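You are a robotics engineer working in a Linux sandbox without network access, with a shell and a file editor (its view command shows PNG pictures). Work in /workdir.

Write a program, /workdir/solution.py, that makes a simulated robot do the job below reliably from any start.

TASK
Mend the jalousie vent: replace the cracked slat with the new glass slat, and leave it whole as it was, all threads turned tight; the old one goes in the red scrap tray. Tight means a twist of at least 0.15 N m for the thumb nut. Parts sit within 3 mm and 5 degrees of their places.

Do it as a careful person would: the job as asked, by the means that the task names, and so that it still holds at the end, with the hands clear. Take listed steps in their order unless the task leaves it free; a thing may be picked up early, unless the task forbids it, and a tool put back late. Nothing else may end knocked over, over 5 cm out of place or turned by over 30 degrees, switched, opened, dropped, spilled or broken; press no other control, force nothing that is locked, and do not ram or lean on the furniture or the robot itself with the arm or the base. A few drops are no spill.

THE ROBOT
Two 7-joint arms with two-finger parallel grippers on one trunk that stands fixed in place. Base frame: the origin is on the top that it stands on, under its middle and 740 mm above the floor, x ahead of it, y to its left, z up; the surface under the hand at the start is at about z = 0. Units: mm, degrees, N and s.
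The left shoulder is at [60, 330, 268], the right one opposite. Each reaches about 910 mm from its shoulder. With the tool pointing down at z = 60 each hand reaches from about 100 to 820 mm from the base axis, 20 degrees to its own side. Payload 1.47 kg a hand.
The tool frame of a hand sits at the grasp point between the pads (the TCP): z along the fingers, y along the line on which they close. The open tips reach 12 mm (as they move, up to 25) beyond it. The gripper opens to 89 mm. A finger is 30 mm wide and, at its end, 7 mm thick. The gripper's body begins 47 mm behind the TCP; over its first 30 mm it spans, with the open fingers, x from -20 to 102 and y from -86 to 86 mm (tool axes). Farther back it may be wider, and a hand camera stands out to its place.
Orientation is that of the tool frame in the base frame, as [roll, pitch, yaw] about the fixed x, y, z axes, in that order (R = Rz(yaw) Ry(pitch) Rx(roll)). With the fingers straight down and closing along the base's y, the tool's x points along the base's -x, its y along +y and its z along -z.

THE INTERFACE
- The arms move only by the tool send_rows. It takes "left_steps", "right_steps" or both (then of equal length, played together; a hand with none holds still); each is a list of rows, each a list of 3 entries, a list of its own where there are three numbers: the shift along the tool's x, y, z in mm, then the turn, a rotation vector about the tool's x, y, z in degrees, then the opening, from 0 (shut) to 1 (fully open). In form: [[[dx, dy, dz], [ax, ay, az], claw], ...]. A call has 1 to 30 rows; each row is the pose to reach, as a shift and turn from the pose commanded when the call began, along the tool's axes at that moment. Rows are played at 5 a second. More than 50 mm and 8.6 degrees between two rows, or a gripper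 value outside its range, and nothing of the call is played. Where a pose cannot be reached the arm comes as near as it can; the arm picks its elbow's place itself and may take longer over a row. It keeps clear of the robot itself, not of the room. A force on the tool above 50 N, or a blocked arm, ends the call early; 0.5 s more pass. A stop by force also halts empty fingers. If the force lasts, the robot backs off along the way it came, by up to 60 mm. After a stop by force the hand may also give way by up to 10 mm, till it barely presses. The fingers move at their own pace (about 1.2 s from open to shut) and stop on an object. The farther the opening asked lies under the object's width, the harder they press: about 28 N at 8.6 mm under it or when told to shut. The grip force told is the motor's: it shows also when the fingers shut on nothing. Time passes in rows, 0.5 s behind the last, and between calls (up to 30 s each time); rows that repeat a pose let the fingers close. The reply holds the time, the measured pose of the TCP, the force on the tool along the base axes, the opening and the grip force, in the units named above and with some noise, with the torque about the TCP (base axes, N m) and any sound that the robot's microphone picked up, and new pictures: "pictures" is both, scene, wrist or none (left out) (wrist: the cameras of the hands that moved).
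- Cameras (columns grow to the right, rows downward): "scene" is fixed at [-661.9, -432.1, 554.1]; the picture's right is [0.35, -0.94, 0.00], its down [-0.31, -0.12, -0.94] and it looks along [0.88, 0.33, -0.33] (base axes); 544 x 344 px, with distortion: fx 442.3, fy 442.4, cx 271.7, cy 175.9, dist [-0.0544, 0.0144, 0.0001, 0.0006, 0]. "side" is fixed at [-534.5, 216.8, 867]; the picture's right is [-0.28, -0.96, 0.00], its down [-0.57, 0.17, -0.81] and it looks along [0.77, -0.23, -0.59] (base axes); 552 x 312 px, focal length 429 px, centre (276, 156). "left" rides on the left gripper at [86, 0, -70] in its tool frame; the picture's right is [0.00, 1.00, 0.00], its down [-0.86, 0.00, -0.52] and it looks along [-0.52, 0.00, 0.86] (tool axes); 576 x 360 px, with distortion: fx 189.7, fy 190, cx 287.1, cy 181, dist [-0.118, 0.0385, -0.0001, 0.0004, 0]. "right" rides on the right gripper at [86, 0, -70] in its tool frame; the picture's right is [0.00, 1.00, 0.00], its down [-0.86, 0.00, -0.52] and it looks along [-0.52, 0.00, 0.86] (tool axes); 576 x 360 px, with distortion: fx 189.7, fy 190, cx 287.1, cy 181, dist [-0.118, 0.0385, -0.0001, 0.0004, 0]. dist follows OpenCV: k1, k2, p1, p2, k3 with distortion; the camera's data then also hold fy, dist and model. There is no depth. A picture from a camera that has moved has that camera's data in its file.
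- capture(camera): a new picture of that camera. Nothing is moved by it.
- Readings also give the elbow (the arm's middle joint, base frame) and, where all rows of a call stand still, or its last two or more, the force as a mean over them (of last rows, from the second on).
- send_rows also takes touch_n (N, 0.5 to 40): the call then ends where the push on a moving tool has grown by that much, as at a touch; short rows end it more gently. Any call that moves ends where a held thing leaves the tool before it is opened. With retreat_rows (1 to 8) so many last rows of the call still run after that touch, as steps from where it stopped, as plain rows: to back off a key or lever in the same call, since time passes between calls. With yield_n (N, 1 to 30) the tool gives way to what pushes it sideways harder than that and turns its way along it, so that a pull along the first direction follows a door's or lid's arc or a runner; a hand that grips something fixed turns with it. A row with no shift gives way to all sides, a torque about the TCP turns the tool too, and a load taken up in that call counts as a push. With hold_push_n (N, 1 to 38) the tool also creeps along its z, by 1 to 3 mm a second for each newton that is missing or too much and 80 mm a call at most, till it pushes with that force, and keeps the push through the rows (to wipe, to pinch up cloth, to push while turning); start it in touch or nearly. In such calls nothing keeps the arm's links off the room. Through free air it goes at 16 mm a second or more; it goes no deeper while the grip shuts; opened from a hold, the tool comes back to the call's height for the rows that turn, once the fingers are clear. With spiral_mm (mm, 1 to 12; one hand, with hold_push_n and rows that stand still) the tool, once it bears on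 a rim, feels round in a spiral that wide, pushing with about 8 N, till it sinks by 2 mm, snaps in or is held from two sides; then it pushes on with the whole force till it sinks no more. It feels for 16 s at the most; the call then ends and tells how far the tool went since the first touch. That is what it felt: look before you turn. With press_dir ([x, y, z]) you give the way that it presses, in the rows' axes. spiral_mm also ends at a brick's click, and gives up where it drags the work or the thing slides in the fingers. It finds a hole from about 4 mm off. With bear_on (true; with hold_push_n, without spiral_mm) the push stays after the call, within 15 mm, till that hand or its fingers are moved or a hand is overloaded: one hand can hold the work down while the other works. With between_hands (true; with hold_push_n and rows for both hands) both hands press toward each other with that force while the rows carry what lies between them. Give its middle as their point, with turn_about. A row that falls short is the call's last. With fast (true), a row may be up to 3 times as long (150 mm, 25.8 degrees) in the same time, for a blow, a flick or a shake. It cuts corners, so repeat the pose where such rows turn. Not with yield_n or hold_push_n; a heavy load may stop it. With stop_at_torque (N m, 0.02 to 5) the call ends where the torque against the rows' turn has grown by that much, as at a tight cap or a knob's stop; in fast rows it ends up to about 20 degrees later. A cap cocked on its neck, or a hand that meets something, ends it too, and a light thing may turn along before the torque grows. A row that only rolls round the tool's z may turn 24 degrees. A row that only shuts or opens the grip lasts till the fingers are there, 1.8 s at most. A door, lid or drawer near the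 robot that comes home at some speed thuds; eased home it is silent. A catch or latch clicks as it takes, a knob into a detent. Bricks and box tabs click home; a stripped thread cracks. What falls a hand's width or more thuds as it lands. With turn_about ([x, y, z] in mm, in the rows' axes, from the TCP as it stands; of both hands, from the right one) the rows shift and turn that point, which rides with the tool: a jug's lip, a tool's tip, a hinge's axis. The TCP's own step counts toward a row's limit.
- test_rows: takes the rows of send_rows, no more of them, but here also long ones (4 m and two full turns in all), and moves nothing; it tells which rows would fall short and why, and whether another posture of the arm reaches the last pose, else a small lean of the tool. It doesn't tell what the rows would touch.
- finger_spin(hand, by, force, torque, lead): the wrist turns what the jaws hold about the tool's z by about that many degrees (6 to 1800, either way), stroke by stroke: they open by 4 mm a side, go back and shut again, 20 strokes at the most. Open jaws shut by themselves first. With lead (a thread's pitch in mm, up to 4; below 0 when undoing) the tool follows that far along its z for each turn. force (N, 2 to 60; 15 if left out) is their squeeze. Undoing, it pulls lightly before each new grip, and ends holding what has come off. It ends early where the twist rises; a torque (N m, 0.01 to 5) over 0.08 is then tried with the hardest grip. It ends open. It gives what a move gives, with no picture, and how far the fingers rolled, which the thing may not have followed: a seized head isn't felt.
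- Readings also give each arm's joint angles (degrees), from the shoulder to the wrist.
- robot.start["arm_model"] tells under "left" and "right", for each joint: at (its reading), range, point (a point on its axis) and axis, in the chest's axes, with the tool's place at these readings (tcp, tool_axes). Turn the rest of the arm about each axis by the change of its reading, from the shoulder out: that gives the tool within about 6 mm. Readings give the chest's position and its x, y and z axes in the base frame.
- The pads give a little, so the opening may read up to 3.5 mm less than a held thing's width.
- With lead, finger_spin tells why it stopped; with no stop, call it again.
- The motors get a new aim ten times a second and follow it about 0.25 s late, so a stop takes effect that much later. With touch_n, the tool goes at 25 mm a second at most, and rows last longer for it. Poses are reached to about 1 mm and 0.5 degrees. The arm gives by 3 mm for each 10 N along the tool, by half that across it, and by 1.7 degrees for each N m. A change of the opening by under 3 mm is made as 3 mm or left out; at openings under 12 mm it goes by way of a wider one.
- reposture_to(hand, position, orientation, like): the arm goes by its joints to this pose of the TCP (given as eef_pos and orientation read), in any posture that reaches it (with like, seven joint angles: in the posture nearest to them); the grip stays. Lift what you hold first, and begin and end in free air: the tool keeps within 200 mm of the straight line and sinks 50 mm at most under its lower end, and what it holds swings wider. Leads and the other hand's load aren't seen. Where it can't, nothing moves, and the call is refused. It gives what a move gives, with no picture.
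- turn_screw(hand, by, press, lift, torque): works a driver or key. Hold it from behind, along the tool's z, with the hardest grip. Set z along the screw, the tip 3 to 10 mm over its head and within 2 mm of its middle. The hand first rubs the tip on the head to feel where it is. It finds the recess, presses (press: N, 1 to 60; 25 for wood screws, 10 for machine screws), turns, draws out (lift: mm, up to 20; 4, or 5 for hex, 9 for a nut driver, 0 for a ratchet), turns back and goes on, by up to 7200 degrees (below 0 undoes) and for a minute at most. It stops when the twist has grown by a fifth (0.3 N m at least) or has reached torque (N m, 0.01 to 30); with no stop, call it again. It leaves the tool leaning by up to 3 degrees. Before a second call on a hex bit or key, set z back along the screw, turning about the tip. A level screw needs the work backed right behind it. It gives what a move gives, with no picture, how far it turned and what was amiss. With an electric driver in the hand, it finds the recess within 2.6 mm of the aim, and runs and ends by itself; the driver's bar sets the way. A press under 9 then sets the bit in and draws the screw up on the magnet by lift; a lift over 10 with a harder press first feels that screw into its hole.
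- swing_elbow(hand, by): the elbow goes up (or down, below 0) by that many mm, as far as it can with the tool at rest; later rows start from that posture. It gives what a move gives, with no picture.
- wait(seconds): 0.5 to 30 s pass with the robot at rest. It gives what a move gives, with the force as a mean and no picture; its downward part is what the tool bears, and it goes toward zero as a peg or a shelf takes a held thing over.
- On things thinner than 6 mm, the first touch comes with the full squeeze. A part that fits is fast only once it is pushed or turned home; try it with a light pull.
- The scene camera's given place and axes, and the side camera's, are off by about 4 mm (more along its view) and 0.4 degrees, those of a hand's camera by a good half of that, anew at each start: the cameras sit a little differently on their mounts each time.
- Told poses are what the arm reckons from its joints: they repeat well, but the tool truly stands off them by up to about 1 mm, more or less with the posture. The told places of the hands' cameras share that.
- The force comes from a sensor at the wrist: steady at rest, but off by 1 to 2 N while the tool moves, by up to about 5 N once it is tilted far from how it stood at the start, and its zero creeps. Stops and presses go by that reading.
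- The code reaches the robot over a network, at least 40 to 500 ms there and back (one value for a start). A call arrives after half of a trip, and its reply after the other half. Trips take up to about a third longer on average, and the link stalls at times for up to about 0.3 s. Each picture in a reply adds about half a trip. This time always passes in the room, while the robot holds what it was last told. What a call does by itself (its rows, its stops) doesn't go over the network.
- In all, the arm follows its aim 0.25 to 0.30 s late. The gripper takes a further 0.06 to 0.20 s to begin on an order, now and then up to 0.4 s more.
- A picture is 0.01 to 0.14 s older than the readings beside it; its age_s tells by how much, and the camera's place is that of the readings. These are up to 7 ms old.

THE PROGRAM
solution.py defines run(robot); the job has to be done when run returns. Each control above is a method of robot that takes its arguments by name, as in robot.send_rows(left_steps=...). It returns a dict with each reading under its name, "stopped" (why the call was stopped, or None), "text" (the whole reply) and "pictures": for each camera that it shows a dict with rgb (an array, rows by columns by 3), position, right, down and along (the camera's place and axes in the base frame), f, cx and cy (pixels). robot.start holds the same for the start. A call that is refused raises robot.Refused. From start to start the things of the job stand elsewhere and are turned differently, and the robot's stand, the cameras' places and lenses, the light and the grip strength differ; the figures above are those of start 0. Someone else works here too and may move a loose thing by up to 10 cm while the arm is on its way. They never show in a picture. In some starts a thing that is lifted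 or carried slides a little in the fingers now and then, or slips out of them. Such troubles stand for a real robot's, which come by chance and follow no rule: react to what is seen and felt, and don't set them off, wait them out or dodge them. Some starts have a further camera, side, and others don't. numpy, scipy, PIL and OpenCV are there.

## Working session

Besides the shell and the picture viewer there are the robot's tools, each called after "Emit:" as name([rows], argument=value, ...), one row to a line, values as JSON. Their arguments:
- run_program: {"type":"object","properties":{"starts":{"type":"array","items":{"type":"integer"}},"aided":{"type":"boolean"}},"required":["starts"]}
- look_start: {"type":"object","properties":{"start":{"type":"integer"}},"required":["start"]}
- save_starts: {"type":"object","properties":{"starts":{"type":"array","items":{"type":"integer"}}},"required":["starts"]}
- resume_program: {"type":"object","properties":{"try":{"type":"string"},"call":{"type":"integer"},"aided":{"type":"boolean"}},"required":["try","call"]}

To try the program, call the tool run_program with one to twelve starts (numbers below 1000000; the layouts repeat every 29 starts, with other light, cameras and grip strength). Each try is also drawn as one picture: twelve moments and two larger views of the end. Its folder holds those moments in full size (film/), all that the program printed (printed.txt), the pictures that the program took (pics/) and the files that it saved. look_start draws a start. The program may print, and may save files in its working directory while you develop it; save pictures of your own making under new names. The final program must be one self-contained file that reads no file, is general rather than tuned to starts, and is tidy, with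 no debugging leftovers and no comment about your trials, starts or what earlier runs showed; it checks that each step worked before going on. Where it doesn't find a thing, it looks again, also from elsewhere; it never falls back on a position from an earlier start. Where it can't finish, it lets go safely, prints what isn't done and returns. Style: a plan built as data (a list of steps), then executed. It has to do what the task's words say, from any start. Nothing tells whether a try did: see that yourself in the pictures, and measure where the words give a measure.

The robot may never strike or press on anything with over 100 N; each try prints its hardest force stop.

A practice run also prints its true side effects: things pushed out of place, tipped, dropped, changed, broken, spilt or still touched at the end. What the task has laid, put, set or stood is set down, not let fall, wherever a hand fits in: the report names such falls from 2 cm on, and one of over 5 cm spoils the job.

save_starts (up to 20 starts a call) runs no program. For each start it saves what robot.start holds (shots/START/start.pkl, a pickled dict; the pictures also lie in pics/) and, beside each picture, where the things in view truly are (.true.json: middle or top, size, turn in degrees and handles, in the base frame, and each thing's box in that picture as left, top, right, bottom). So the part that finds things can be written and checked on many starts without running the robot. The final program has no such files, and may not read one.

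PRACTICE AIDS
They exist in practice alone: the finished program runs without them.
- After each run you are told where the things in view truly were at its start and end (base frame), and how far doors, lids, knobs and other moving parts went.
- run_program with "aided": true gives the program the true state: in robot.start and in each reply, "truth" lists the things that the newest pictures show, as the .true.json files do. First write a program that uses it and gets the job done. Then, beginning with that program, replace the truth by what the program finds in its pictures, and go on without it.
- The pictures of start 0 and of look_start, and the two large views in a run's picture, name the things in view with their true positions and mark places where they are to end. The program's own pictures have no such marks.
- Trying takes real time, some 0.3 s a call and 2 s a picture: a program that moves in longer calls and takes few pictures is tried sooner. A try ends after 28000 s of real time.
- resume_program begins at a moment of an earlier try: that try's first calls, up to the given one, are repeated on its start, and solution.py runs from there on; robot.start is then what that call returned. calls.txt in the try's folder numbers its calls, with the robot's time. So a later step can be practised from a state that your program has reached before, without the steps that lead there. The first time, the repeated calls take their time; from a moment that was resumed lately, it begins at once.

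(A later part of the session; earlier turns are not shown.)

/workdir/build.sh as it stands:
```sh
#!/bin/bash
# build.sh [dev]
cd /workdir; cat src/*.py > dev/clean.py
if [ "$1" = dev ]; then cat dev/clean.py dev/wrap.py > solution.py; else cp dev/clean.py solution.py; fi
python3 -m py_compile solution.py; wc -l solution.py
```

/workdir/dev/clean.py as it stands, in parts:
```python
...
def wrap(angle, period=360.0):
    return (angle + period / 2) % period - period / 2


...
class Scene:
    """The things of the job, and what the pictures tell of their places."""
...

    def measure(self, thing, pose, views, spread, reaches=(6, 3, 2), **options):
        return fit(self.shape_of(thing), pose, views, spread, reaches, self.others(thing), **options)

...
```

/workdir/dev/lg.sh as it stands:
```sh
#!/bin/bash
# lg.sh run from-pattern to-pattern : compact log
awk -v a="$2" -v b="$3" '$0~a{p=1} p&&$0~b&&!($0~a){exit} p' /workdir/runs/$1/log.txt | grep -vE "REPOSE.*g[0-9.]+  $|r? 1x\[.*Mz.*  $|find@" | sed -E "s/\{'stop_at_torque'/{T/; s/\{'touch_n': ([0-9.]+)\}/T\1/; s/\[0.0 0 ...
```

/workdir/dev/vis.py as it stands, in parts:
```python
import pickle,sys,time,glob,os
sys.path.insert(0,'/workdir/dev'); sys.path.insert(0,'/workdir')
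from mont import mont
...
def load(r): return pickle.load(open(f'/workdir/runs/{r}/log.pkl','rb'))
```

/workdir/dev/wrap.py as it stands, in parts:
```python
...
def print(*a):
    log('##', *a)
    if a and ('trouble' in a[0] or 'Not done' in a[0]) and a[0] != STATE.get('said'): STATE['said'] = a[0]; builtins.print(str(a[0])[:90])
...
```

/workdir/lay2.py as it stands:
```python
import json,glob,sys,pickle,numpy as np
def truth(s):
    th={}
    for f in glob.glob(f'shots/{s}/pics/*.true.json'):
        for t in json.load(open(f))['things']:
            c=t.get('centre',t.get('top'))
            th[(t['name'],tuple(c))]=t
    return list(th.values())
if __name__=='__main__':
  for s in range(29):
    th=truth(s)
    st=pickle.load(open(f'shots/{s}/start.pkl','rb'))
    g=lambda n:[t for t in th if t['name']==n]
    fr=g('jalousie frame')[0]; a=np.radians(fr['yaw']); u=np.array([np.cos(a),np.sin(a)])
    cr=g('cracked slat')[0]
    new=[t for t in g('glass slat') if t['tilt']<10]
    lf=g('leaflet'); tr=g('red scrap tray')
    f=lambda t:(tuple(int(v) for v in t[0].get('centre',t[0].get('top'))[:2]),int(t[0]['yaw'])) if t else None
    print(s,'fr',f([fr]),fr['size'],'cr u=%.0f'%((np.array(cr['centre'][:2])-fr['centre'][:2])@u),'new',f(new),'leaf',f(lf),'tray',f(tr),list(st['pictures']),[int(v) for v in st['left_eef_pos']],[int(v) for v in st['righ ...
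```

Emit:
run_program(starts=[0,1,2,4,8,11,14,25], aided=true)

```text
start 0: the program crashed; ended at 0 s after 0 calls; force stops 0; side effects: none; picture: runs/010_start0/film.png
truly, at the start (base frame, mm): jalousie frame middle [419.0, -4.0, 53.0], turned 24.0 degrees; glass slat middle [345.0, -37.0, 44.0], turned 24.0 degrees; glass slat middle [395.0, -14.0, 44.0], turned 24.0 degrees; glass slat middle [145.0, -6.0, 48.0], turned -5.0 degrees; glass slat middle [496.0, 31.0, 44.0], turned 24.0 degrees; keeper bar middle [419.0, -4.0, 87.0], turned 24.0 degrees; thumb nut middle [287.0, -64.0, 100.0], turned 24.0 degrees; thumb nut middle [551.0, 56.0, 100.0], turned 24.0 degrees; cracked slat middle [445.0, 9.0, 44.0], turned 24.0 degrees; red scrap tray top [708.0, -91.0, 4.0], turned 5.0 degrees; leaflet middle [590.0, 310.0, 133.0], turned 1.0 degrees; scrap tray middle [708.0, -91.0, 18.0], turned 5.0 degrees; slat holder middle [145.0, -6.0, 17.0], turned -5.0 degrees
truly, at the end (base frame, mm): jalousie frame middle [419.0, -4.0, 53.0], turned 24.0 degrees; glass slat middle [345.0, -37.0, 44.0], turned 24.0 degrees; glass slat middle [395.0, -14.0, 44.0], turned 24.0 degrees; glass slat middle [145.0, -6.0, 48.0], turned -5.0 degrees; glass slat middle [496.0, 31.0, 44.0], turned 24.0 degrees; keeper bar middle [419.0, -4.0, 87.0], turned 24.0 degrees; thumb nut middle [287.0, -64.0, 100.0], turned 24.0 degrees; thumb nut middle [551.0, 56.0, 100.0], turned 24.0 degrees; cracked slat middle [445.0, 9.0, 44.0], turned 24.0 degrees; red scrap tray top [708.0, -91.0, 4.0], turned 5.0 degrees; leaflet middle [590.0, 310.0, 133.0], turned 1.0 degrees; scrap tray middle [708.0, -91.0, 18.0], turned 5.0 degrees; slat holder middle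 [145.0, -6.0, 17.0], turned -5.0 degrees
Traceback (most recent call last):
  File "solution.py", line 1479, in <module>
    _measure, _find, _taped = _jaws = Scene.follow_in_jaws
    ^^^^^^^^^^^^^^^^^^^^^^^
TypeError: cannot unpack non-iterable function object

start 1: the program crashed; ended at 0 s after 0 calls; force stops 0; side effects: none; picture: runs/010_start1/film.png
truly, at the start (base frame, mm): jalousie frame middle [491.0, -16.0, 53.0], turned -10.0 degrees; glass slat middle [411.0, -2.0, 44.0], turned -10.0 degrees; glass slat middle [465.0, -11.0, 44.0], turned -10.0 degrees; glass slat middle [205.0, -60.0, 48.0], turned 34.0 degrees; glass slat middle [574.0, -30.0, 44.0], turned -10.0 degrees; keeper bar middle [491.0, -16.0, 87.0], turned -10.0 degrees; thumb nut middle [348.0, 9.0, 100.0], turned -10.0 degrees; thumb nut middle [634.0, -41.0, 100.0], turned -10.0 degrees; cracked slat middle [520.0, -21.0, 44.0], turned -10.0 degrees; red scrap tray top [890.0, 70.0, 4.0], turned 30.0 degrees; leaflet middle [551.0, 236.0, 133.0], turned 3.0 degrees; slat holder middle [205.0, -60.0, 17.0], turned 34.0 degrees
truly, at the end (base frame, mm): jalousie frame middle [491.0, -16.0, 53.0], turned -10.0 degrees; glass slat middle [411.0, -2.0, 44.0], turned -10.0 degrees; glass slat middle [465.0, -11.0, 44.0], turned -10.0 degrees; glass slat middle [205.0, -60.0, 48.0], turned 34.0 degrees; glass slat middle [574.0, -30.0, 44.0], turned -10.0 degrees; keeper bar middle [491.0, -16.0, 87.0], turned -10.0 degrees; thumb nut middle [348.0, 9.0, 100.0], turned -10.0 degrees; thumb nut middle [634.0, -41.0, 100.0], turned -10.0 degrees; cracked slat middle [520.0, -21.0, 44.0], turned -10.0 degrees; red scrap tray top [890.0, 70.0, 4.0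], turned 30.0 degrees; leaflet middle [551.0, 236.0, 133.0], turned 3.0 degrees; slat holder middle [205.0, -60.0, 17.0], turned 34.0 degrees
Traceback (most recent call last):
  File "solution.py", line 1479, in <module>
    _measure, _find, _taped = _jaws = Scene.follow_in_jaws
    ^^^^^^^^^^^^^^^^^^^^^^^
TypeError: cannot unpack non-iterable function object

start 2: the program crashed; ended at 0 s after 0 calls; force stops 0; side effects: none; picture: runs/010_start2/film.png
truly, at the start (base frame, mm): jalousie frame middle [437.0, -142.0, 53.0], turned -39.0 degrees; glass slat middle [374.0, -91.0, 44.0], turned -39.0 degrees; glass slat middle [417.0, -126.0, 44.0], turned -39.0 degrees; glass slat middle [223.0, -28.0, 48.0], turned -35.0 degrees; glass slat middle [503.0, -195.0, 44.0], turned -39.0 degrees; keeper bar middle [437.0, -142.0, 87.0], turned -39.0 degrees; thumb nut middle [324.0, -51.0, 100.0], turned -39.0 degrees; thumb nut middle [550.0, -233.0, 100.0], turned -39.0 degrees; cracked slat middle [460.0, -160.0, 44.0], turned -39.0 degrees; red scrap tray top [759.0, -334.0, 4.0], turned -39.0 degrees; leaflet middle [625.0, 40.0, 133.0], turned -38.0 degrees; slat holder middle [223.0, -28.0, 17.0], turned -35.0 degrees
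truly, at the end (base frame, mm): jalousie frame middle [437.0, -142.0, 53.0], turned -39.0 degrees; glass slat middle [374.0, -91.0, 44.0], turned -39.0 degrees; glass slat middle [417.0, -126.0, 44.0], turned -39.0 degrees; glass slat middle [223.0, -28.0, 48.0], turned -35.0 degrees; glass slat middle [503.0, -195.0, 44.0], turned -39.0 degrees; keeper bar middle [437.0, -142.0, 87.0], turned -39.0 degrees; thumb nut middle [324.0, -51.0, 100.0], turned -39.0 degrees; thumb nut middle [550.0, -233.0, 100.0], turned -39.0 degrees; cracked slat middle [460.0, -160.0, 44.0], turned -39.0 degrees; red scrap tray top [759.0, -334.0, 4.0], turned -39.0 degrees; leaflet middle [625.0, 40.0, 133.0], turned -38.0 degrees; slat holder middle [223.0, -28.0, 17.0], turned -35.0 degrees
Traceback (most recent call last):
  File "solution.py", line 1479, in <module>
    _measure, _find, _taped = _jaws = Scene.follow_in_jaws
    ^^^^^^^^^^^^^^^^^^^^^^^
TypeError: cannot unpack non-iterable function object

start 4: the program crashed; ended at 0 s after 0 calls; force stops 0; side effects: none; picture: runs/010_start4/film.png
truly, at the start (base frame, mm): jalousie frame middle [554.0, -101.0, 53.0], turned -8.0 degrees; glass slat middle [474.0, -89.0, 44.0], turned -8.0 degrees; glass slat middle [529.0, -97.0, 44.0], turned -8.0 degrees; glass slat middle [246.0, -72.0, 48.0], turned -5.0 degrees; glass slat middle [638.0, -113.0, 44.0], turned -8.0 degrees; keeper bar middle [554.0, -101.0, 87.0], turned -8.0 degrees; thumb nut middle [411.0, -80.0, 100.0], turned -8.0 degrees; thumb nut middle [698.0, -121.0, 100.0], turned -8.0 degrees; cracked slat middle [583.0, -105.0, 44.0], turned -8.0 degrees; red scrap tray top [871.0, 157.0, 4.0], turned 6.0 degrees; leaflet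 middle [446.0, 296.0, 133.0], turned -5.0 degrees
truly, at the end (base frame, mm): jalousie frame middle [554.0, -101.0, 53.0], turned -8.0 degrees; glass slat middle [474.0, -89.0, 44.0], turned -8.0 degrees; glass slat middle [529.0, -97.0, 44.0], turned -8.0 degrees; glass slat middle [246.0, -72.0, 48.0], turned -5.0 degrees; glass slat middle [638.0, -113.0, 44.0], turned -8.0 degrees; keeper bar middle [554.0, -101.0, 87.0], turned -8.0 degrees; thumb nut middle [411.0, -80.0, 100.0], turned -8.0 degrees; thumb nut middle [698.0, -121.0, 100.0], turned -8.0 degrees; cracked slat middle [583.0, -105.0, 44.0], turned -8.0 degrees; red scrap tray top [871.0, 157.0, 4.0], turned 6.0 degrees; leaflet middle [446.0, 296.0, 133.0], turned -5.0 degrees
Traceback (most recent call last):
  File "solution.py", line 1479, in <module>
    _measure, _find, _taped = _jaws = Scene.follow_in_jaws
    ^^^^^^^^^^^^^^^^^^^^^^^
TypeError: cannot unpack non-iterable function object

start 8: the program crashed; ended at 0 s after 0 calls; force stops 0; side effects: none; picture: runs/010_start8/film.png
truly, at the start (base frame, mm): jalousie frame middle [209.0, -184.0, 53.0], turned -70.0 degrees; glass slat middle [181.0, -108.0, 44.0], turned -70.0 degrees; glass slat middle [200.0, -160.0, 44.0], turned -70.0 degrees; glass slat middle [115.0, 123.0, 48.0], turned -32.0 degrees; glass slat middle [238.0, -263.0, 44.0], turned -70.0 degrees; keeper bar middle [209.0, -184.0, 87.0], turned -70.0 degrees; thumb nut middle [159.0, -48.0, 100.0], turned -70.0 degrees; thumb nut middle [259.0, -320.0, 100.0], turned -70.0 degrees; cracked slat middle [219.0, -211.0, 44.0], turned -70.0 degrees; red scrap tray top [470.0, -468.0, 4.0], turned -59.0 degrees; leaflet middle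 [521.0, -44.0, 133.0], turned -30.0 degrees; scrap tray middle [470.0, -468.0, 18.0], turned -59.0 degrees; slat holder middle [115.0, 123.0, 17.0], turned -32.0 degrees
truly, at the end (base frame, mm): jalousie frame middle [209.0, -184.0, 53.0], turned -70.0 degrees; glass slat middle [181.0, -108.0, 44.0], turned -70.0 degrees; glass slat middle [200.0, -160.0, 44.0], turned -70.0 degrees; glass slat middle [115.0, 123.0, 48.0], turned -32.0 degrees; glass slat middle [238.0, -263.0, 44.0], turned -70.0 degrees; keeper bar middle [209.0, -184.0, 87.0], turned -70.0 degrees; thumb nut middle [159.0, -48.0, 100.0], turned -70.0 degrees; thumb nut middle [259.0, -320.0, 100.0], turned -70.0 degrees; cracked slat middle [219.0, -211.0, 44.0], turned -70.0 degrees; red scrap tray top [470.0, -468.0, 4.0], turned -59.0 degrees; leaflet middle [521.0, -44.0, 133.0], turned -30.0 degrees; scrap tray middle [470.0, -468.0, 18.0], turned -59.0 degrees; slat holder middle [115.0, 123.0, 17.0], turned -32.0 degrees
Traceback (most recent call last):
  File "solution.py", line 1479, in <module>
    _measure, _find, _taped = _jaws = Scene.follow_in_jaws
    ^^^^^^^^^^^^^^^^^^^^^^^
TypeError: cannot unpack non-iterable function object

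start 11: the program crashed; ended at 0 s after 0 calls; force stops 0; side effects: none; picture: runs/010_start11/film.png
truly, at the start (base frame, mm): jalousie frame middle [302.0, 193.0, 53.0], turned -31.0 degrees; glass slat middle [233.0, 235.0, 44.0], turned -31.0 degrees; glass slat middle [280.0, 206.0, 44.0], turned -31.0 degrees; glass slat middle [326.0, 430.0, 48.0], turned -121.0 degrees; glass slat middle [374.0, 149.0, 44.0], turned -31.0 degrees; keeper bar middle [302.0, 193.0, 87.0], turned -31.0 degrees; thumb nut middle [178.0, 269.0, 100.0], turned -31.0 degrees; thumb nut middle [426.0, 117.0, 100.0], turned -31.0 degrees; cracked slat middle [327.0, 178.0, 44.0], turned -31.0 degrees; red scrap tray top [464.0, -277.0, 4.0], turned -125.0 degrees; slat holder middle [326.0, 430.0, 17.0], turned -121.0 degrees; leaflet middle [646.0, 151.0, 133.0], turned -102.0 degrees; scrap tray middle [464.0, -277.0, 18.0], turned -125.0 degrees
truly, at the end (base frame, mm): jalousie frame middle [302.0, 193.0, 53.0], turned -31.0 degrees; glass slat middle [233.0, 235.0, 44.0], turned -31.0 degrees; glass slat middle [280.0, 206.0, 44.0], turned -31.0 degrees; glass slat middle [326.0, 430.0, 48.0], turned -121.0 degrees; glass slat middle [374.0, 149.0, 44.0], turned -31.0 degrees; keeper bar middle [302.0, 193.0, 87.0], turned -31.0 degrees; thumb nut middle [178.0, 269.0, 100.0], turned -31.0 degrees; thumb nut middle [426.0, 117.0, 100.0], turned -31.0 degrees; cracked slat middle [327.0, 178.0, 44.0], turned -31.0 degrees; red scrap tray top [464.0, -277.0, 4.0], turned -125.0 degrees; slat holder middle [326.0, 430.0, 17.0], turned -121.0 degrees; leaflet middle [646.0, 151.0, 133.0], turned -102.0 degrees; scrap tray middle [464.0, -277.0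, 18.0], turned -125.0 degrees
Traceback (most recent call last):
  File "solution.py", line 1479, in <module>
    _measure, _find, _taped = _jaws = Scene.follow_in_jaws
    ^^^^^^^^^^^^^^^^^^^^^^^
TypeError: cannot unpack non-iterable function object

start 14: the program crashed; ended at 0 s after 0 calls; force stops 0; side effects: none; picture: runs/010_start14/film.png
truly, at the start (base frame, mm): jalousie frame middle [453.0, -86.0, 53.0], turned -34.0 degrees; glass slat middle [386.0, -41.0, 44.0], turned -34.0 degrees; glass slat middle [431.0, -71.0, 44.0], turned -34.0 degrees; glass slat middle [57.0, 159.0, 48.0], turned 28.0 degrees; glass slat middle [522.0, -133.0, 44.0], turned -34.0 degrees; keeper bar middle [453.0, -86.0, 87.0], turned -34.0 degrees; thumb nut middle [332.0, -5.0, 100.0], turned -34.0 degrees; thumb nut middle [573.0, -166.0, 100.0], turned -34.0 degrees; cracked slat middle [477.0, -102.0, 44.0], turned -34.0 degrees; red scrap tray top [784.0, 64.0, 4.0], turned 12.0 degrees; leaflet middle [402.0, 298.0, 133.0], turned -15.0 degrees; scrap tray middle [784.0, 64.0, 18.0], turned 12.0 degrees
truly, at the end (base frame, mm): jalousie frame middle [453.0, -86.0, 53.0], turned -34.0 degrees; glass slat middle [386.0, -41.0, 44.0], turned -34.0 degrees; glass slat middle [431.0, -71.0, 44.0], turned -34.0 degrees; glass slat middle [57.0, 159.0, 48.0], turned 28.0 degrees; glass slat middle [522.0, -133.0, 44.0], turned -34.0 degrees; keeper bar middle [453.0, -86.0, 87.0], turned -34.0 degrees; thumb nut middle [332.0, -5.0, 100.0], turned -34.0 degrees; thumb nut middle [573.0, -166.0, 100.0], turned -34.0 degrees; cracked slat middle [477.0, -102.0, 44.0], turned -34.0 degrees; red scrap tray top [784.0, 64.0, 4.0],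 turned 12.0 degrees; leaflet middle [402.0, 298.0, 133.0], turned -15.0 degrees; scrap tray middle [784.0, 64.0, 18.0], turned 12.0 degrees
Traceback (most recent call last):
  File "solution.py", line 1479, in <module>
    _measure, _find, _taped = _jaws = Scene.follow_in_jaws
    ^^^^^^^^^^^^^^^^^^^^^^^
TypeError: cannot unpack non-iterable function object

start 25: the program crashed; ended at 0 s after 0 calls; force stops 0; side effects: none; picture: runs/010_start25/film.png
truly, at the start (base frame, mm): jalousie frame middle [513.0, -67.0, 53.0], turned -33.0 degrees; glass slat middle [446.0, -22.0, 44.0], turned -33.0 degrees; glass slat middle [492.0, -53.0, 44.0], turned -33.0 degrees; glass slat middle [219.0, -47.0, 48.0], turned -31.0 degrees; glass slat middle [584.0, -113.0, 44.0], turned -33.0 degrees; keeper bar middle [513.0, -67.0, 87.0], turned -33.0 degrees; thumb nut middle [392.0, 13.0, 100.0], turned -33.0 degrees; thumb nut middle [634.0, -146.0, 100.0], turned -33.0 degrees; cracked slat middle [538.0, -83.0, 44.0], turned -33.0 degrees; red scrap tray top [817.0, 12.0, 4.0], turned -8.0 degrees; slat holder middle [219.0, -47.0, 17.0], turned -31.0 degrees; leaflet middle [567.0, 299.0, 133.0], turned -11.0 degrees
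truly, at the end (base frame, mm): jalousie frame middle [513.0, -67.0, 53.0], turned -33.0 degrees; glass slat middle [446.0, -22.0, 44.0], turned -33.0 degrees; glass slat middle [492.0, -53.0, 44.0], turned -33.0 degrees; glass slat middle [219.0, -47.0, 48.0], turned -31.0 degrees; glass slat middle [584.0, -113.0, 44.0], turned -33.0 degrees; keeper bar middle [513.0, -67.0, 87.0], turned -33.0 degrees; thumb nut middle [392.0, 13.0, 100.0], turned -33.0 degrees; thumb nut middle [634.0, -146.0, 100.0], turned -33.0 degrees; cracked slat middle [538.0, -83.0, 44.0], turned -33.0 degrees; red scrap tray top [817.0, 12.0, 4.0], turned -8.0 degrees; slat holder middle [219.0, -47.0, 17.0], turned -31.0 degrees; leaflet middle [567.0, 299.0, 133.0], turned -11.0 degrees
Traceback (most recent call last):
  File "solution.py", line 1479, in <module>
    _measure, _find, _taped = _jaws = Scene.follow_in_jaws
    ^^^^^^^^^^^^^^^^^^^^^^^
TypeError: cannot unpack non-iterable function object
```

```bash
cd /workdir && python3 - <<'E'
s=open('dev/wrap.py').read()
a=s.index("_measure, _find, _taped = _jaws"); b=s.index("def measure(")
s=s[:a]+"_measure, _find, _taped = Scene.measure, Scene.find, Scene.taped_slat\n"+s[b:]
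open('dev/wrap.py','w').write(s)
E
cat >> build.sh <<'E'
mkdir -p /tmp/smoke && cd /tmp/smoke && python3 - <<'P'
import runpy,pickle
g=runpy.run_path('/workdir/solution.py')
class R:
    class Refused(Exception): pass
    start=pickle.load(open('/workdir/shots/0/start.pkl','rb'))
g['Worker'](R()); print('smoke ok')
P
E
./build.sh dev; python3 -m pyflakes dev/clean.py 2>&1 | head
```

```text
1511 solution.py
smoke ok
python3.13: No module named pyflakes
```

Emit:
run_program(starts=[0,2,4,11,14,25], aided=true)

```text
start 0: the program ran to its end; ended at 437 s after 222 calls; force stops 0; side effects: lv cracked was dropped, not set down; picture: runs/011_start0/film.png
truly, at the start (base frame, mm): jalousie frame middle [419.0, -4.0, 53.0], turned 24.0 degrees; glass slat middle [345.0, -37.0, 44.0], turned 24.0 degrees; glass slat middle [395.0, -14.0, 44.0], turned 24.0 degrees; glass slat middle [145.0, -6.0, 48.0], turned -5.0 degrees; glass slat middle [496.0, 31.0, 44.0], turned 24.0 degrees; keeper bar middle [419.0, -4.0, 87.0], turned 24.0 degrees; thumb nut middle [287.0, -64.0, 100.0], turned 24.0 degrees; thumb nut middle [551.0, 56.0, 100.0], turned 24.0 degrees; cracked slat middle [445.0, 9.0, 44.0], turned 24.0 degrees; red scrap tray top [708.0, -91.0, 4.0], turned 5.0 degrees; leaflet middle [590.0, 310.0, 133.0], turned 1.0 degrees; scrap tray middle [708.0, -91.0, 18.0], turned 5.0 degrees; slat holder middle [145.0, -6.0, 17.0], turned -5.0 degrees
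truly, at the end (base frame, mm): jalousie frame middle [418.0, -3.0, 53.0], turned 24.0 degrees; glass slat middle [345.0, -37.0, 44.0], turned 24.0 degrees; glass slat middle [395.0, -15.0, 44.0], turned 24.0 degrees; glass slat middle [145.0, -6.0, 48.0], turned -5.0 degrees; glass slat middle [495.0, 31.0, 44.0], turned 24.0 degrees; keeper bar middle [384.0, -217.0, 6.0], turned -155.0 degrees; thumb nut middle [213.0, -130.0, 8.0], turned 142.0 degrees; thumb nut middle [653.0, 135.0, 8.0], turned -127.0 degrees; cracked slat middle [431.0, 27.0, 35.0], turned -72.0 degrees; red scrap tray top [708.0, -91.0, 4.0], turned 5.0 degrees; leaflet middle [590.0, 310.0, 133.0], turned 1.0 degrees
  trouble: the cracked slat slipped out of the fingers
  trouble: the cracked slat can't be found
Not done: lay the cracked slat in the scrap tray; fit the new slat; put the keeper bar bac

start 2: the program ran to its end; ended at 707 s after 332 calls; force stops 0; side effects: none; picture: runs/011_start2/film.png
truly, at the start (base frame, mm): jalousie frame middle [437.0, -142.0, 53.0], turned -39.0 degrees; glass slat middle [374.0, -91.0, 44.0], turned -39.0 degrees; glass slat middle [417.0, -126.0, 44.0], turned -39.0 degrees; glass slat middle [223.0, -28.0, 48.0], turned -35.0 degrees; glass slat middle [503.0, -195.0, 44.0], turned -39.0 degrees; keeper bar middle [437.0, -142.0, 87.0], turned -39.0 degrees; thumb nut middle [324.0, -51.0, 100.0], turned -39.0 degrees; thumb nut middle [550.0, -233.0, 100.0], turned -39.0 degrees; cracked slat middle [460.0, -160.0, 44.0], turned -39.0 degrees; red scrap tray top [759.0, -334.0, 4.0], turned -39.0 degrees; leaflet middle [625.0, 40.0, 133.0], turned -38.0 degrees; slat holder middle [223.0, -28.0, 17.0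], turned -35.0 degrees
truly, at the end (base frame, mm): jalousie frame middle [437.0, -142.0, 53.0], turned -39.0 degrees; glass slat middle [374.0, -91.0, 44.0], turned -39.0 degrees; glass slat middle [417.0, -126.0, 44.0], turned -39.0 degrees; glass slat middle [460.0, -160.0, 44.0], turned -39.0 degrees; glass slat middle [503.0, -195.0, 44.0], turned -39.0 degrees; keeper bar middle [438.0, -141.0, 86.0], turned -39.0 degrees; thumb nut middle [324.0, -51.0, 100.0], turned 87.0 degrees; thumb nut middle [550.0, -233.0, 100.0], turned 99.0 degrees; cracked slat middle [769.0, -340.0, 7.0], turned -35.0 degrees; red scrap tray top [759.0, -334.0, 4.0], turned -39.0 degrees

start 4: the program ran to its end; ended at 441 s after 220 calls; force stops 0; side effects: none; picture: runs/011_start4/film.png
truly, at the start (base frame, mm): jalousie frame middle [554.0, -101.0, 53.0], turned -8.0 degrees; glass slat middle [474.0, -89.0, 44.0], turned -8.0 degrees; glass slat middle [529.0, -97.0, 44.0], turned -8.0 degrees; glass slat middle [246.0, -72.0, 48.0], turned -5.0 degrees; glass slat middle [638.0, -113.0, 44.0], turned -8.0 degrees; keeper bar middle [554.0, -101.0, 87.0], turned -8.0 degrees; thumb nut middle [411.0, -80.0, 100.0], turned -8.0 degrees; thumb nut middle [698.0, -121.0, 100.0], turned -8.0 degrees; cracked slat middle [583.0, -105.0, 44.0], turned -8.0 degrees; red scrap tray top [871.0, 157.0, 4.0], turned 6.0 degrees; leaflet middle [446.0, 296.0, 133.0], turned -5.0 degrees
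truly, at the end (base frame, mm): jalousie frame middle [553.0, -102.0, 53.0], turned -8.0 degrees; glass slat middle [473.0, -90.0, 44.0], turned -8.0 degrees; glass slat middle [528.0, -98.0, 44.0], turned -8.0 degrees; glass slat middle [246.0, -72.0, 48.0], turned -5.0 degrees; glass slat middle [637.0, -114.0, 44.0], turned -8.0 degrees; keeper bar middle [348.0, 142.0, 6.0], turned -9.0 degrees; thumb nut middle [335.0, 52.0, 8.0], turned 81.0 degrees; thumb nut middle [579.0, 77.0, 8.0], turned -158.0 degrees; cracked slat middle [143.0, -15.0, 38.0], turned 172.0 degrees; red scrap tray top [871.0, 157.0, 4.0], turned 6.0 degrees; leaflet middle [446.0, 296.0, 133.0], turned -5.0 degrees
  trouble: the right hand can't get the cracked slat to its place
  trouble: there is no clear way for the left arm
Not done: lay the cracked slat in the scrap tray; fit the new slat; put the keeper bar bac
  trouble: something is in the way

start 11: the program ran to its end; ended at 12 s after 8 calls; force stops 0; side effects: none; picture: runs/011_start11/film.png
truly, at the start (base frame, mm): jalousie frame middle [302.0, 193.0, 53.0], turned -31.0 degrees; glass slat middle [233.0, 235.0, 44.0], turned -31.0 degrees; glass slat middle [280.0, 206.0, 44.0], turned -31.0 degrees; glass slat middle [326.0, 430.0, 48.0], turned -121.0 degrees; glass slat middle [374.0, 149.0, 44.0], turned -31.0 degrees; keeper bar middle [302.0, 193.0, 87.0], turned -31.0 degrees; thumb nut middle [178.0, 269.0, 100.0], turned -31.0 degrees; thumb nut middle [426.0, 117.0, 100.0], turned -31.0 degrees; cracked slat middle [327.0, 178.0, 44.0], turned -31.0 degrees; red scrap tray top [464.0, -277.0, 4.0], turned -125.0 degrees; slat holder middle [326.0, 430.0, 17.0], turned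 -121.0 degrees; leaflet middle [646.0, 151.0, 133.0], turned -102.0 degrees; scrap tray middle [464.0, -277.0, 18.0], turned -125.0 degrees
truly, at the end (base frame, mm): jalousie frame middle [302.0, 193.0, 53.0], turned -31.0 degrees; glass slat middle [233.0, 235.0, 44.0], turned -31.0 degrees; glass slat middle [280.0, 206.0, 44.0], turned -31.0 degrees; glass slat middle [326.0, 430.0, 48.0], turned -121.0 degrees; glass slat middle [374.0, 149.0, 44.0], turned -31.0 degrees; keeper bar middle [302.0, 193.0, 87.0], turned -31.0 degrees; thumb nut middle [178.0, 269.0, 100.0], turned -31.0 degrees; thumb nut middle [426.0, 117.0, 100.0], turned -31.0 degrees; cracked slat middle [327.0, 178.0, 44.0], turned -31.0 degrees; red scrap tray top [464.0, -277.0, 4.0], turned -125.0 degrees; scrap tray middle [464.0, -277.0, 18.0], turned -125.0 degrees; leaflet middle [646.0, 151.0, 133.0], turned -102.0 degrees
  trouble: the left hand can't get over the vent
Not done: find the cracked slat; undo the first thumb nut; undo the second thumb nut; take

start 14: the program ran to its end; ended at 427 s after 235 calls; force stops 0; side effects: none; picture: runs/011_start14/film.png
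truly, at the start (base frame, mm): jalousie frame middle [453.0, -86.0, 53.0], turned -34.0 degrees; glass slat middle [386.0, -41.0, 44.0], turned -34.0 degrees; glass slat middle [431.0, -71.0, 44.0], turned -34.0 degrees; glass slat middle [57.0, 159.0, 48.0], turned 28.0 degrees; glass slat middle [522.0, -133.0, 44.0], turned -34.0 degrees; keeper bar middle [453.0, -86.0, 87.0], turned -34.0 degrees; thumb nut middle [332.0, -5.0, 100.0], turned -34.0 degrees; thumb nut middle [573.0, -166.0, 100.0], turned -34.0 degrees; cracked slat middle [477.0, -102.0, 44.0], turned -34.0 degrees; red scrap tray top [784.0, 64.0, 4.0], turned 12.0 degrees; leaflet middle [402.0, 298.0, 133.0], turned -15.0 degrees; scrap tray middle [784.0, 64.0, 18.0], turned 12.0 degrees
truly, at the end (base frame, mm): jalousie frame middle [452.0, -86.0, 53.0], turned -34.0 degrees; glass slat middle [385.0, -41.0, 44.0], turned -34.0 degrees; glass slat middle [431.0, -71.0, 44.0], turned -34.0 degrees; glass slat middle [57.0, 159.0, 48.0], turned 28.0 degrees; glass slat middle [522.0, -133.0, 44.0], turned -34.0 degrees; keeper bar middle [277.0, -185.0, 6.0], turned -34.0 degrees; thumb nut middle [253.0, 49.0, 8.0], turned 169.0 degrees; thumb nut middle [579.0, 48.0, 8.0], turned -93.0 degrees; cracked slat middle [502.0, -111.0, 44.0], turned -19.0 degrees; red scrap tray top [784.0, 64.0, 4.0], turned 12.0 degrees; leaflet middle [402.0, 298.0, 133.0], turned -15.0 degrees
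  trouble: the cracked slat slipped out of the fingers
  trouble: the cracked slat can't be found
  trouble: the cracked slat slipped out of the fingers
  trouble: the cracked slat can't be found
Not done: lay the cracked slat in the scrap tray; fit the new slat; put the keeper bar bac

start 25: the program ran to its end; ended at 653 s after 335 calls; force stops 0; side effects: none; picture: runs/011_start25/film.png
truly, at the start (base frame, mm): jalousie frame middle [513.0, -67.0, 53.0], turned -33.0 degrees; glass slat middle [446.0, -22.0, 44.0], turned -33.0 degrees; glass slat middle [492.0, -53.0, 44.0], turned -33.0 degrees; glass slat middle [219.0, -47.0, 48.0], turned -31.0 degrees; glass slat middle [584.0, -113.0, 44.0], turned -33.0 degrees; keeper bar middle [513.0, -67.0, 87.0], turned -33.0 degrees; thumb nut middle [392.0, 13.0, 100.0], turned -33.0 degrees; thumb nut middle [634.0, -146.0, 100.0], turned -33.0 degrees; cracked slat middle [538.0, -83.0, 44.0], turned -33.0 degrees; red scrap tray top [817.0, 12.0, 4.0], turned -8.0 degrees; slat holder middle [219.0, -47.0, 17.0], turned -31.0 degrees; leaflet middle [567.0, 299.0, 133.0], turned -11.0 degrees
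truly, at the end (base frame, mm): jalousie frame middle [513.0, -68.0, 53.0], turned -34.0 degrees; glass slat middle [445.0, -23.0, 44.0], turned -34.0 degrees; glass slat middle [491.0, -54.0, 44.0], turned -34.0 degrees; glass slat middle [537.0, -84.0, 44.0], turned 146.0 degrees; glass slat middle [583.0, -114.0, 44.0], turned -34.0 degrees; keeper bar middle [512.0, -68.0, 86.0], turned -34.0 degrees; thumb nut middle [392.0, 12.0, 100.0], turned -137.0 degrees; thumb nut middle [633.0, -148.0, 100.0], turned -115.0 degrees; cracked slat middle [827.0, 13.0, 7.0], turned -3.0 degrees; red scrap tray top [817.0, 12.0, 4.0], turned -8.0 degrees; leaflet middle [567.0, 299.0, 133.0], turned -11.0 degrees
```

```bash
cd /workdir && dev/lg.sh 011_start0 "^## lay the" "^## Not" | head -32; echo; dev/lg.sh 011_start14 "^## lay the" "^## Not" | grep -vE "fit@.*seat|REPOSE" | head -50
```

```text
## lay the cracked slat in the scrap tray
   fit@146 vent  d[-1.0 -0.1 0.1 0.0 -0.0 0.0] s0.48 n443 err[-0.2 -0.5 0.4]
   fit@146 vent  d[0.1 0.0 -0.0 -0.0] s0.48 n443 err[-0.2 -0.5 0.4]
148 l 22x[0.3 0.7 84.9] T6-> [467.8 18.6 86.0] F[0.0 -0.1 -0.5] g17.8  
   fit@149 vent  d[-0.0 -0.2 0.0 0.0 -0.0 0.0] s0.44 n273 err[-0.2 -0.7 0.5]
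151 l 3x[0.1 -0.2 5.1] T5-> [466.2 17.7 81.7] F[-0.2 -0.1 -0.5] g17.8  
153 l 23x[-0.2 0.0 -89.8] T7-> [508.2 37.2 158.9] F[-0.1 -0.3 -2.0] g5.9  
154 l REPOSE dq1 -> [459.9 68.8 379.6] F[-0.1 -0.1 -0.4] g0.0 STOP the held thing left the tool; the commanded p 
##   trouble: the cracked slat slipped out of the fingers
   fit@155 cracked slat seat d[-0.1 -2.1 0.7 0.0 -0.8 -2.4] s0.01 n1 err[16.8 -20.2 7.8 1.9] tilt89 
   fit@161 cracked slat seat d[3.0 -2.9 7.4 0.3 -3.9 -1.9] s0.06 n22 err[20.1 -15.5 14.1 2.8] tilt90 
162 l 9x[30.4 159.1 11.3][-5 30 19] -> [500.1 171.1 419.5] F[0.2 -0.3 -0.4] g0.0  
165 r 9x[30.4 -159.4 10.6][5 30 -19] -> [500.2 -169.3 420.1] F[0.4 0.5 0.5] g88.9  
   fit@166 cracked slat seat d[3.6 -1.8 9.2 0.5 2.1 -4.0] s0.04 n22 err[18.4 -11.4 16.1 4.1] tilt90 
##   trouble: the cracked slat can't be found
   fit@168 cracked slat seat d[-0.1 1.9 -0.1 0.0 0.0 1.2] s0.04 n4 err[13.0 -19.3 10.2 7.5] tilt90 
   fit@172 cracked slat seat d[2.8 -2.4 6.3 0.8 -3.5 -2.0] s0.04 n14 err[19.4 -15.8 13.2 2.9] tilt90 
173 l 9x[30.2 160.5 10.6][-5 30 20] -> [499.9 169.8 420.9] F[-0.1 -0.7 -0.5] g0.0  
176 r 9x[29.5 -159.6 11.9][5 30 -20] -> [499.5 -171.7 419.5] F[0.3 0.5 0.4] g88.9  
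   fit@177 cracked slat seat d[3.1 -1.6 9.7 -0.6 0.3 -4.7] s0.05 n30 err[18.5 -13.0 17.1 2.5] tilt90 
##   trouble: the cracked slat can't be found
   fit@179 cracked slat seat d[-0.1 2.0 -0.1 -0.0 0.0 0.8] s0.03 n3 err[12.9 -19.3 10.3 7.2] tilt90 
   fit@183 cracked slat seat d[2.9 -2.7 6.4 0.8 -4.0 -2.6] s0.06 n22 err[19.8 -15.8 13.1 2.2] tilt90 
184 l 9x[29.7 160.5 11.7][-5 29 20] -> [499.7 169.0 419.7] F[0.2 -0.8 -0.5] g0.0  
187 r 9x[30.8 -159.8 10.8][5 30 -19] -> [500.0 -169.8 420.1] F[0.2 0.3 0.3] g88.9  
   fit@188 cracked slat seat d[4.0 -2.7 5.1 0.9 -0.2 -3.7] s0.04 n22 err[17.8 -12.8 12.0 3.2] tilt90 
##   trouble: the cracked slat can't be found
   fit@190 cracked slat seat d[-0.1 1.6 -0.1 -0.0 0.0 0.7] s0.02 n2 err[13.2 -19.2 10.1 7.0] tilt90 
   fit@194 cracked slat seat d[2.6 -2.6 6.3 1.3 -4.1 -2.2] s0.05 n17 err[20.1 -16.1 12.9 2.4] tilt90 
195 l 9x[29.3 160.6 11.1][-5 29 20] -> [498.9 169.3 420.1] F[-0.4 -0.5 -0.2] g0.0  
198 r 9x[30.0 -159.8 10.9][5 29 -20] -> [499.9 -171.2 420.2] F[0.3 0.5 0.3] g88.9  
   fit@199 cracked slat seat d[3.7 -2.2 8.7 0.3 1.4 -3.8] s0.04 n22 err[18.5 -11.7 15.5 3.9] tilt90 

## lay the cracked slat in the scrap tray
   fit@150 vent  d[0.9 -0.0 -0.0 -0.0 -0.0 -0.1] s0.43 n404 err[0.9 -0.3 0.1]
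   fit@150 vent  d[0.0 -0.0 -0.0 -0.0 -0.0 0.0] s0.43 n403 err[0.9 -0.3 0.1]
152 r 22x[0.4 0.2 85.2] T6-> [497.5 -116.9 85.7] F[-0.2 0.0 0.6] g18.0  
   fit@153 vent  d[0.9 0.3 0.3 -0.0 -0.0 0.0] s0.40 n245 err[1.8 -0.5 0.2]
158 r 3x[-0.4 0.6 4.2] T5-> [497.0 -115.3 81.9] F[0.0 -0.2 0.5] g18.0  
160 r 23x[0.3 -0.0 -89.2] T7-> [517.6 -129.4 122.9] F[-0.3 -0.1 0.6] g0.0 STOP the held thing left the tool; the commanded p 
##   trouble: the cracked slat slipped out of the fingers
162 r 11x[0.1 0.2 -41.3] T7-> [535.4 -141.6 158.9] F[-0.3 -0.1 0.2] g18.0  
169 l 9x[29.0 158.8 10.9][-5 30 19] -> [499.2 170.9 421.4] F[-0.2 0.3 1.0] g40.0  
172 r 9x[30.1 -160.4 11.5][5 29 -19] -> [500.3 -170.4 419.3] F[-0.1 0.3 0.4] g18.0  
##   trouble: the cracked slat can't be found
   fit@177 vent  d[-0.2 -0.1 -0.1 -0.0 -0.0 -0.0] s0.43 n398 err[1.6 -0.4 0.1]
   fit@177 vent  d[-0.1 -0.0 -0.1 -0.0 -0.0 0.0] s0.43 n398 err[1.6 -0.4 0.1]
179 r 22x[0.6 -0.6 85.9] T6-> [496.9 -115.3 86.3] F[-0.2 0.0 0.4] g18.0  
   fit@180 vent  d[0.5 0.2 -0.0 -0.0 0.0 -0.0] s0.41 n256 err[2.1 -0.5 0.1]
185 r 3x[0.0 -0.0 5.4] T5-> [495.5 -114.9 80.9] F[-0.2 0.5 0.8] g18.0  
187 r 23x[-0.1 -0.6 -91.6] T7-> [534.9 -141.0 161.0] F[-0.6 0.0 0.5] g0.0 STOP the held thing left the tool; the commanded p 
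##   trouble: the cracked slat slipped out of the fingers
197 l 9x[29.8 160.3 11.3][-5 30 20] -> [500.7 169.9 419.4] F[-0.2 0.3 0.8] g40.0  
200 r 9x[28.8 -160.8 10.2][5 30 -20] -> [499.2 -169.2 420.2] F[-0.3 0.7 0.0] g18.0  
##   trouble: the cracked slat can't be found
208 l 9x[29.0 160.6 11.7][-5 29 20] -> [499.1 169.6 419.1] F[-0.4 0.3 1.1] g40.0  
211 r 9x[29.8 -160.8 11.8][5 29 -19] -> [500.4 -169.7 420.1] F[-0.5 0.3 0.3] g18.0  
##   trouble: the cracked slat can't be found
219 l 9x[30.2 160.4 10.9][-5 30 19] -> [500.7 169.9 419.8] F[-0.2 0.2 1.0] g40.0  
222 r 9x[30.5 -160.7 10.5][5 29 -19] -> [500.7 -169.1 420.7] F[-0.4 0.5 0.4] g18.0  
##   trouble: the cracked slat can't be found
230 l 9x[30.2 159.4 11.6][-5 29 19] -> [500.4 170.4 419.9] F[-0.1 -0.2 1.1] g40.0  
233 r 9x[29.8 -160.1 11.2][5 30 -20] -> [499.7 -169.9 420.4] F[-0.6 0.6 0.7] g18.0  
##   trouble: the cracked slat can't be found
```

View /workdir/runs/011_start0/film.png

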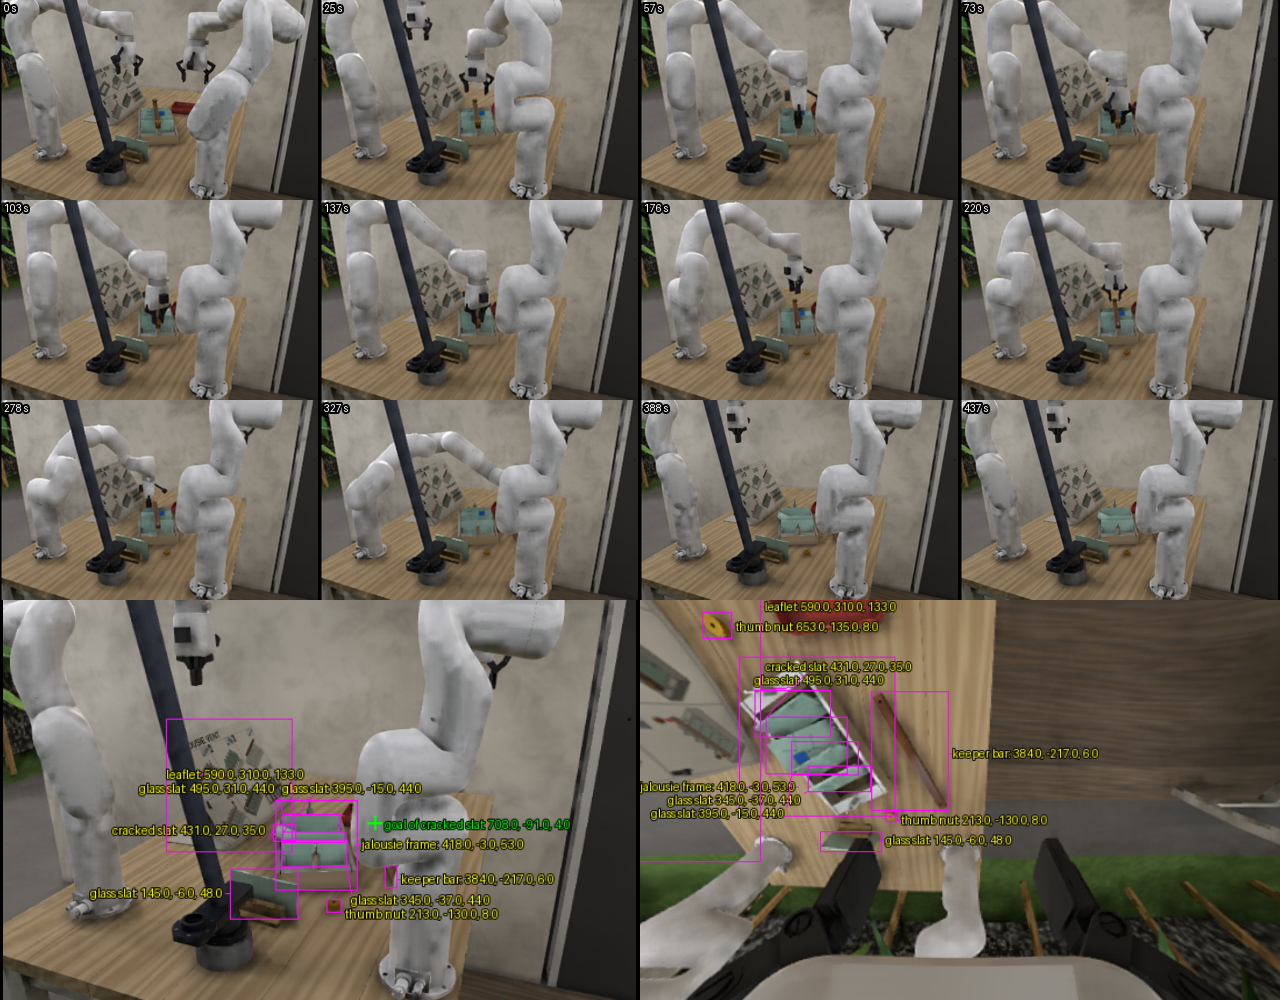

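```bash
cd /workdir && grep -E "^(15[89]|16[0-3]|18[5-9]|19[01]) " runs/011_start14/log.txt | cut -c1-230; grep -E "^(15[1-5]) " runs/011_start0/log.txt | cut -c1-230; grep -E "fit@(163|188)" runs/011_start14/log.txt; cat dev/mont.py; cat > dev/pics.py <<'E'
# pics.py run tag... : montage of logged pictures
import sys; sys.path.insert(0,'/workdir/dev')
from vis import *
L={l['tag']:l for l in load(sys.argv[1])}
ims=[]
for t in sys.argv[2:]:
    if t not in L: print('no',t,[k for k in L if abs(int(k)-int(t))<8]); continue
    im=L[t]['pic']['rgb'][:,:,::-1].astype(np.uint8).copy(); im=cv2.resize(im,(576,360)); cv2.putText(im,t,(4,16),0,.55,(0,255,255),1); ims.append(im)
while len(ims)%2: ims.append(ims[0]*0)
cv2.imwrite('/workdir/view/m.png',np.vstack([np.hstack(ims[i:i+2]) for i in range(0,len(ims),2)]))
E
python3 dev/pics.py 011_start14 153 163 180 188
```

```text
158 t325 r 3x[-0.4 0.6 4.2] {'touch_n': 5}-> [497.0 -115.3 81.9] F[0.0 -0.2 0.5] Mz0.00 g18.0  
159 t327 r 1x[0.0 0.0 0.0] -> [496.7 -114.8 82.4] F[-1.6 1.1 2.1] Mz-0.05 g6.0  
160 t330 r 23x[0.3 -0.0 -89.2] {'touch_n': 7}-> [517.6 -129.4 122.9] F[-0.3 -0.1 0.6] Mz0.00 g0.0 STOP the held thing left the tool; the commanded p 
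161 t331 r 1x[0.0 0.0 0.0] -> [517.6 -129.3 123.0] F[-0.4 0.0 0.5] Mz0.00 g18.0  
162 t334 r 11x[0.1 0.2 -41.3] {'touch_n': 7}-> [535.4 -141.6 158.9] F[-0.3 -0.1 0.2] Mz0.00 g18.0  
185 t366 r 3x[0.0 -0.0 5.4] {'touch_n': 5}-> [495.5 -114.9 80.9] F[-0.2 0.5 0.8] Mz0.05 g18.0  
186 t367 r 1x[0.0 0.0 0.0] -> [495.4 -114.8 80.9] F[-0.4 0.2 1.1] Mz0.08 g6.0  
187 t373 r 23x[-0.1 -0.6 -91.6] {'touch_n': 7}-> [534.9 -141.0 161.0] F[-0.6 0.0 0.5] Mz-0.01 g0.0 STOP the held thing left the tool; the commanded p 
188 t374 r 1x[0.0 0.0 0.0] -> [534.8 -141.0 160.8] F[-0.6 -0.1 0.5] Mz-0.02 g18.0  
189 t375 r 1x[-0.0 0.0 1.3] {'touch_n': 7}-> [534.7 -140.8 159.8] F[-0.4 0.1 0.4] Mz0.00 g18.0  
191 t378 r REPOSE dq4 -> [470.8 -330.8 550.6] F[-0.1 0.5 0.3] Mz0.02 g18.0  
151 t349 l 3x[0.1 -0.2 5.1] {'touch_n': 5}-> [466.2 17.7 81.7] F[-0.2 -0.1 -0.5] Mz0.02 g17.8  
152 t350 l 1x[0.0 0.0 0.0] -> [466.3 17.8 81.6] F[-0.3 -0.4 -0.3] Mz0.06 g5.9  
153 t355 l 23x[-0.2 0.0 -89.8] {'touch_n': 7}-> [508.2 37.2 158.9] F[-0.1 -0.3 -2.0] Mz-0.01 g5.9  
154 t358 l REPOSE dq1 -> [459.9 68.8 379.6] F[-0.1 -0.1 -0.4] Mz0.01 g0.0 STOP the held thing left the tool; the commanded p 
   fit@163 cracked slat seat d[-0.3 0.3 -0.0 -0.2 0.4 -0.3] s0.21 n25 err[0.8 -0.7 0.8 0.1] tilt30 
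import sys,pickle,cv2,numpy as np
def mont(ims,cols,out,labels=None):
    ims=[i.copy() for i in ims]
    if labels:
        for i,l in zip(ims,labels): cv2.putText(i,str(l),(5,22),0,0.7,(0,255,255),2)
    H=max(i.shape[0] for i in ims);W=max(i.shape[1] for i in ims)
    ims=[cv2.copyMakeBorder(i,0,H-i.shape[0],0,W-i.shape[1],0) for i in ims]
    while len(ims)%cols: ims.append(np.zeros_like(ims[0]))
    cv2.imwrite(out,np.vstack([np.hstack(ims[i:i+cols]) for i in range(0,len(ims),cols)]))
if __name__=='__main__':
    L=pickle.load(open(sys.argv[1]+'/log.pkl','rb'))
    sc=float(sys.argv[2]); cols=int(sys.argv[3]); sel=sys.argv[4:]
    L=[l for l in L if not sel or l['tag'] in sel]
    mont([cv2.resize(l['pic']['rgb'][:,:,::-1],None,fx=sc,fy=sc,interpolation=cv2.INTER_CUBIC) for l in L],cols,'view/m.png',[l['tag'] for l in L])
no 188 ['190', '193', '194', '195']
```

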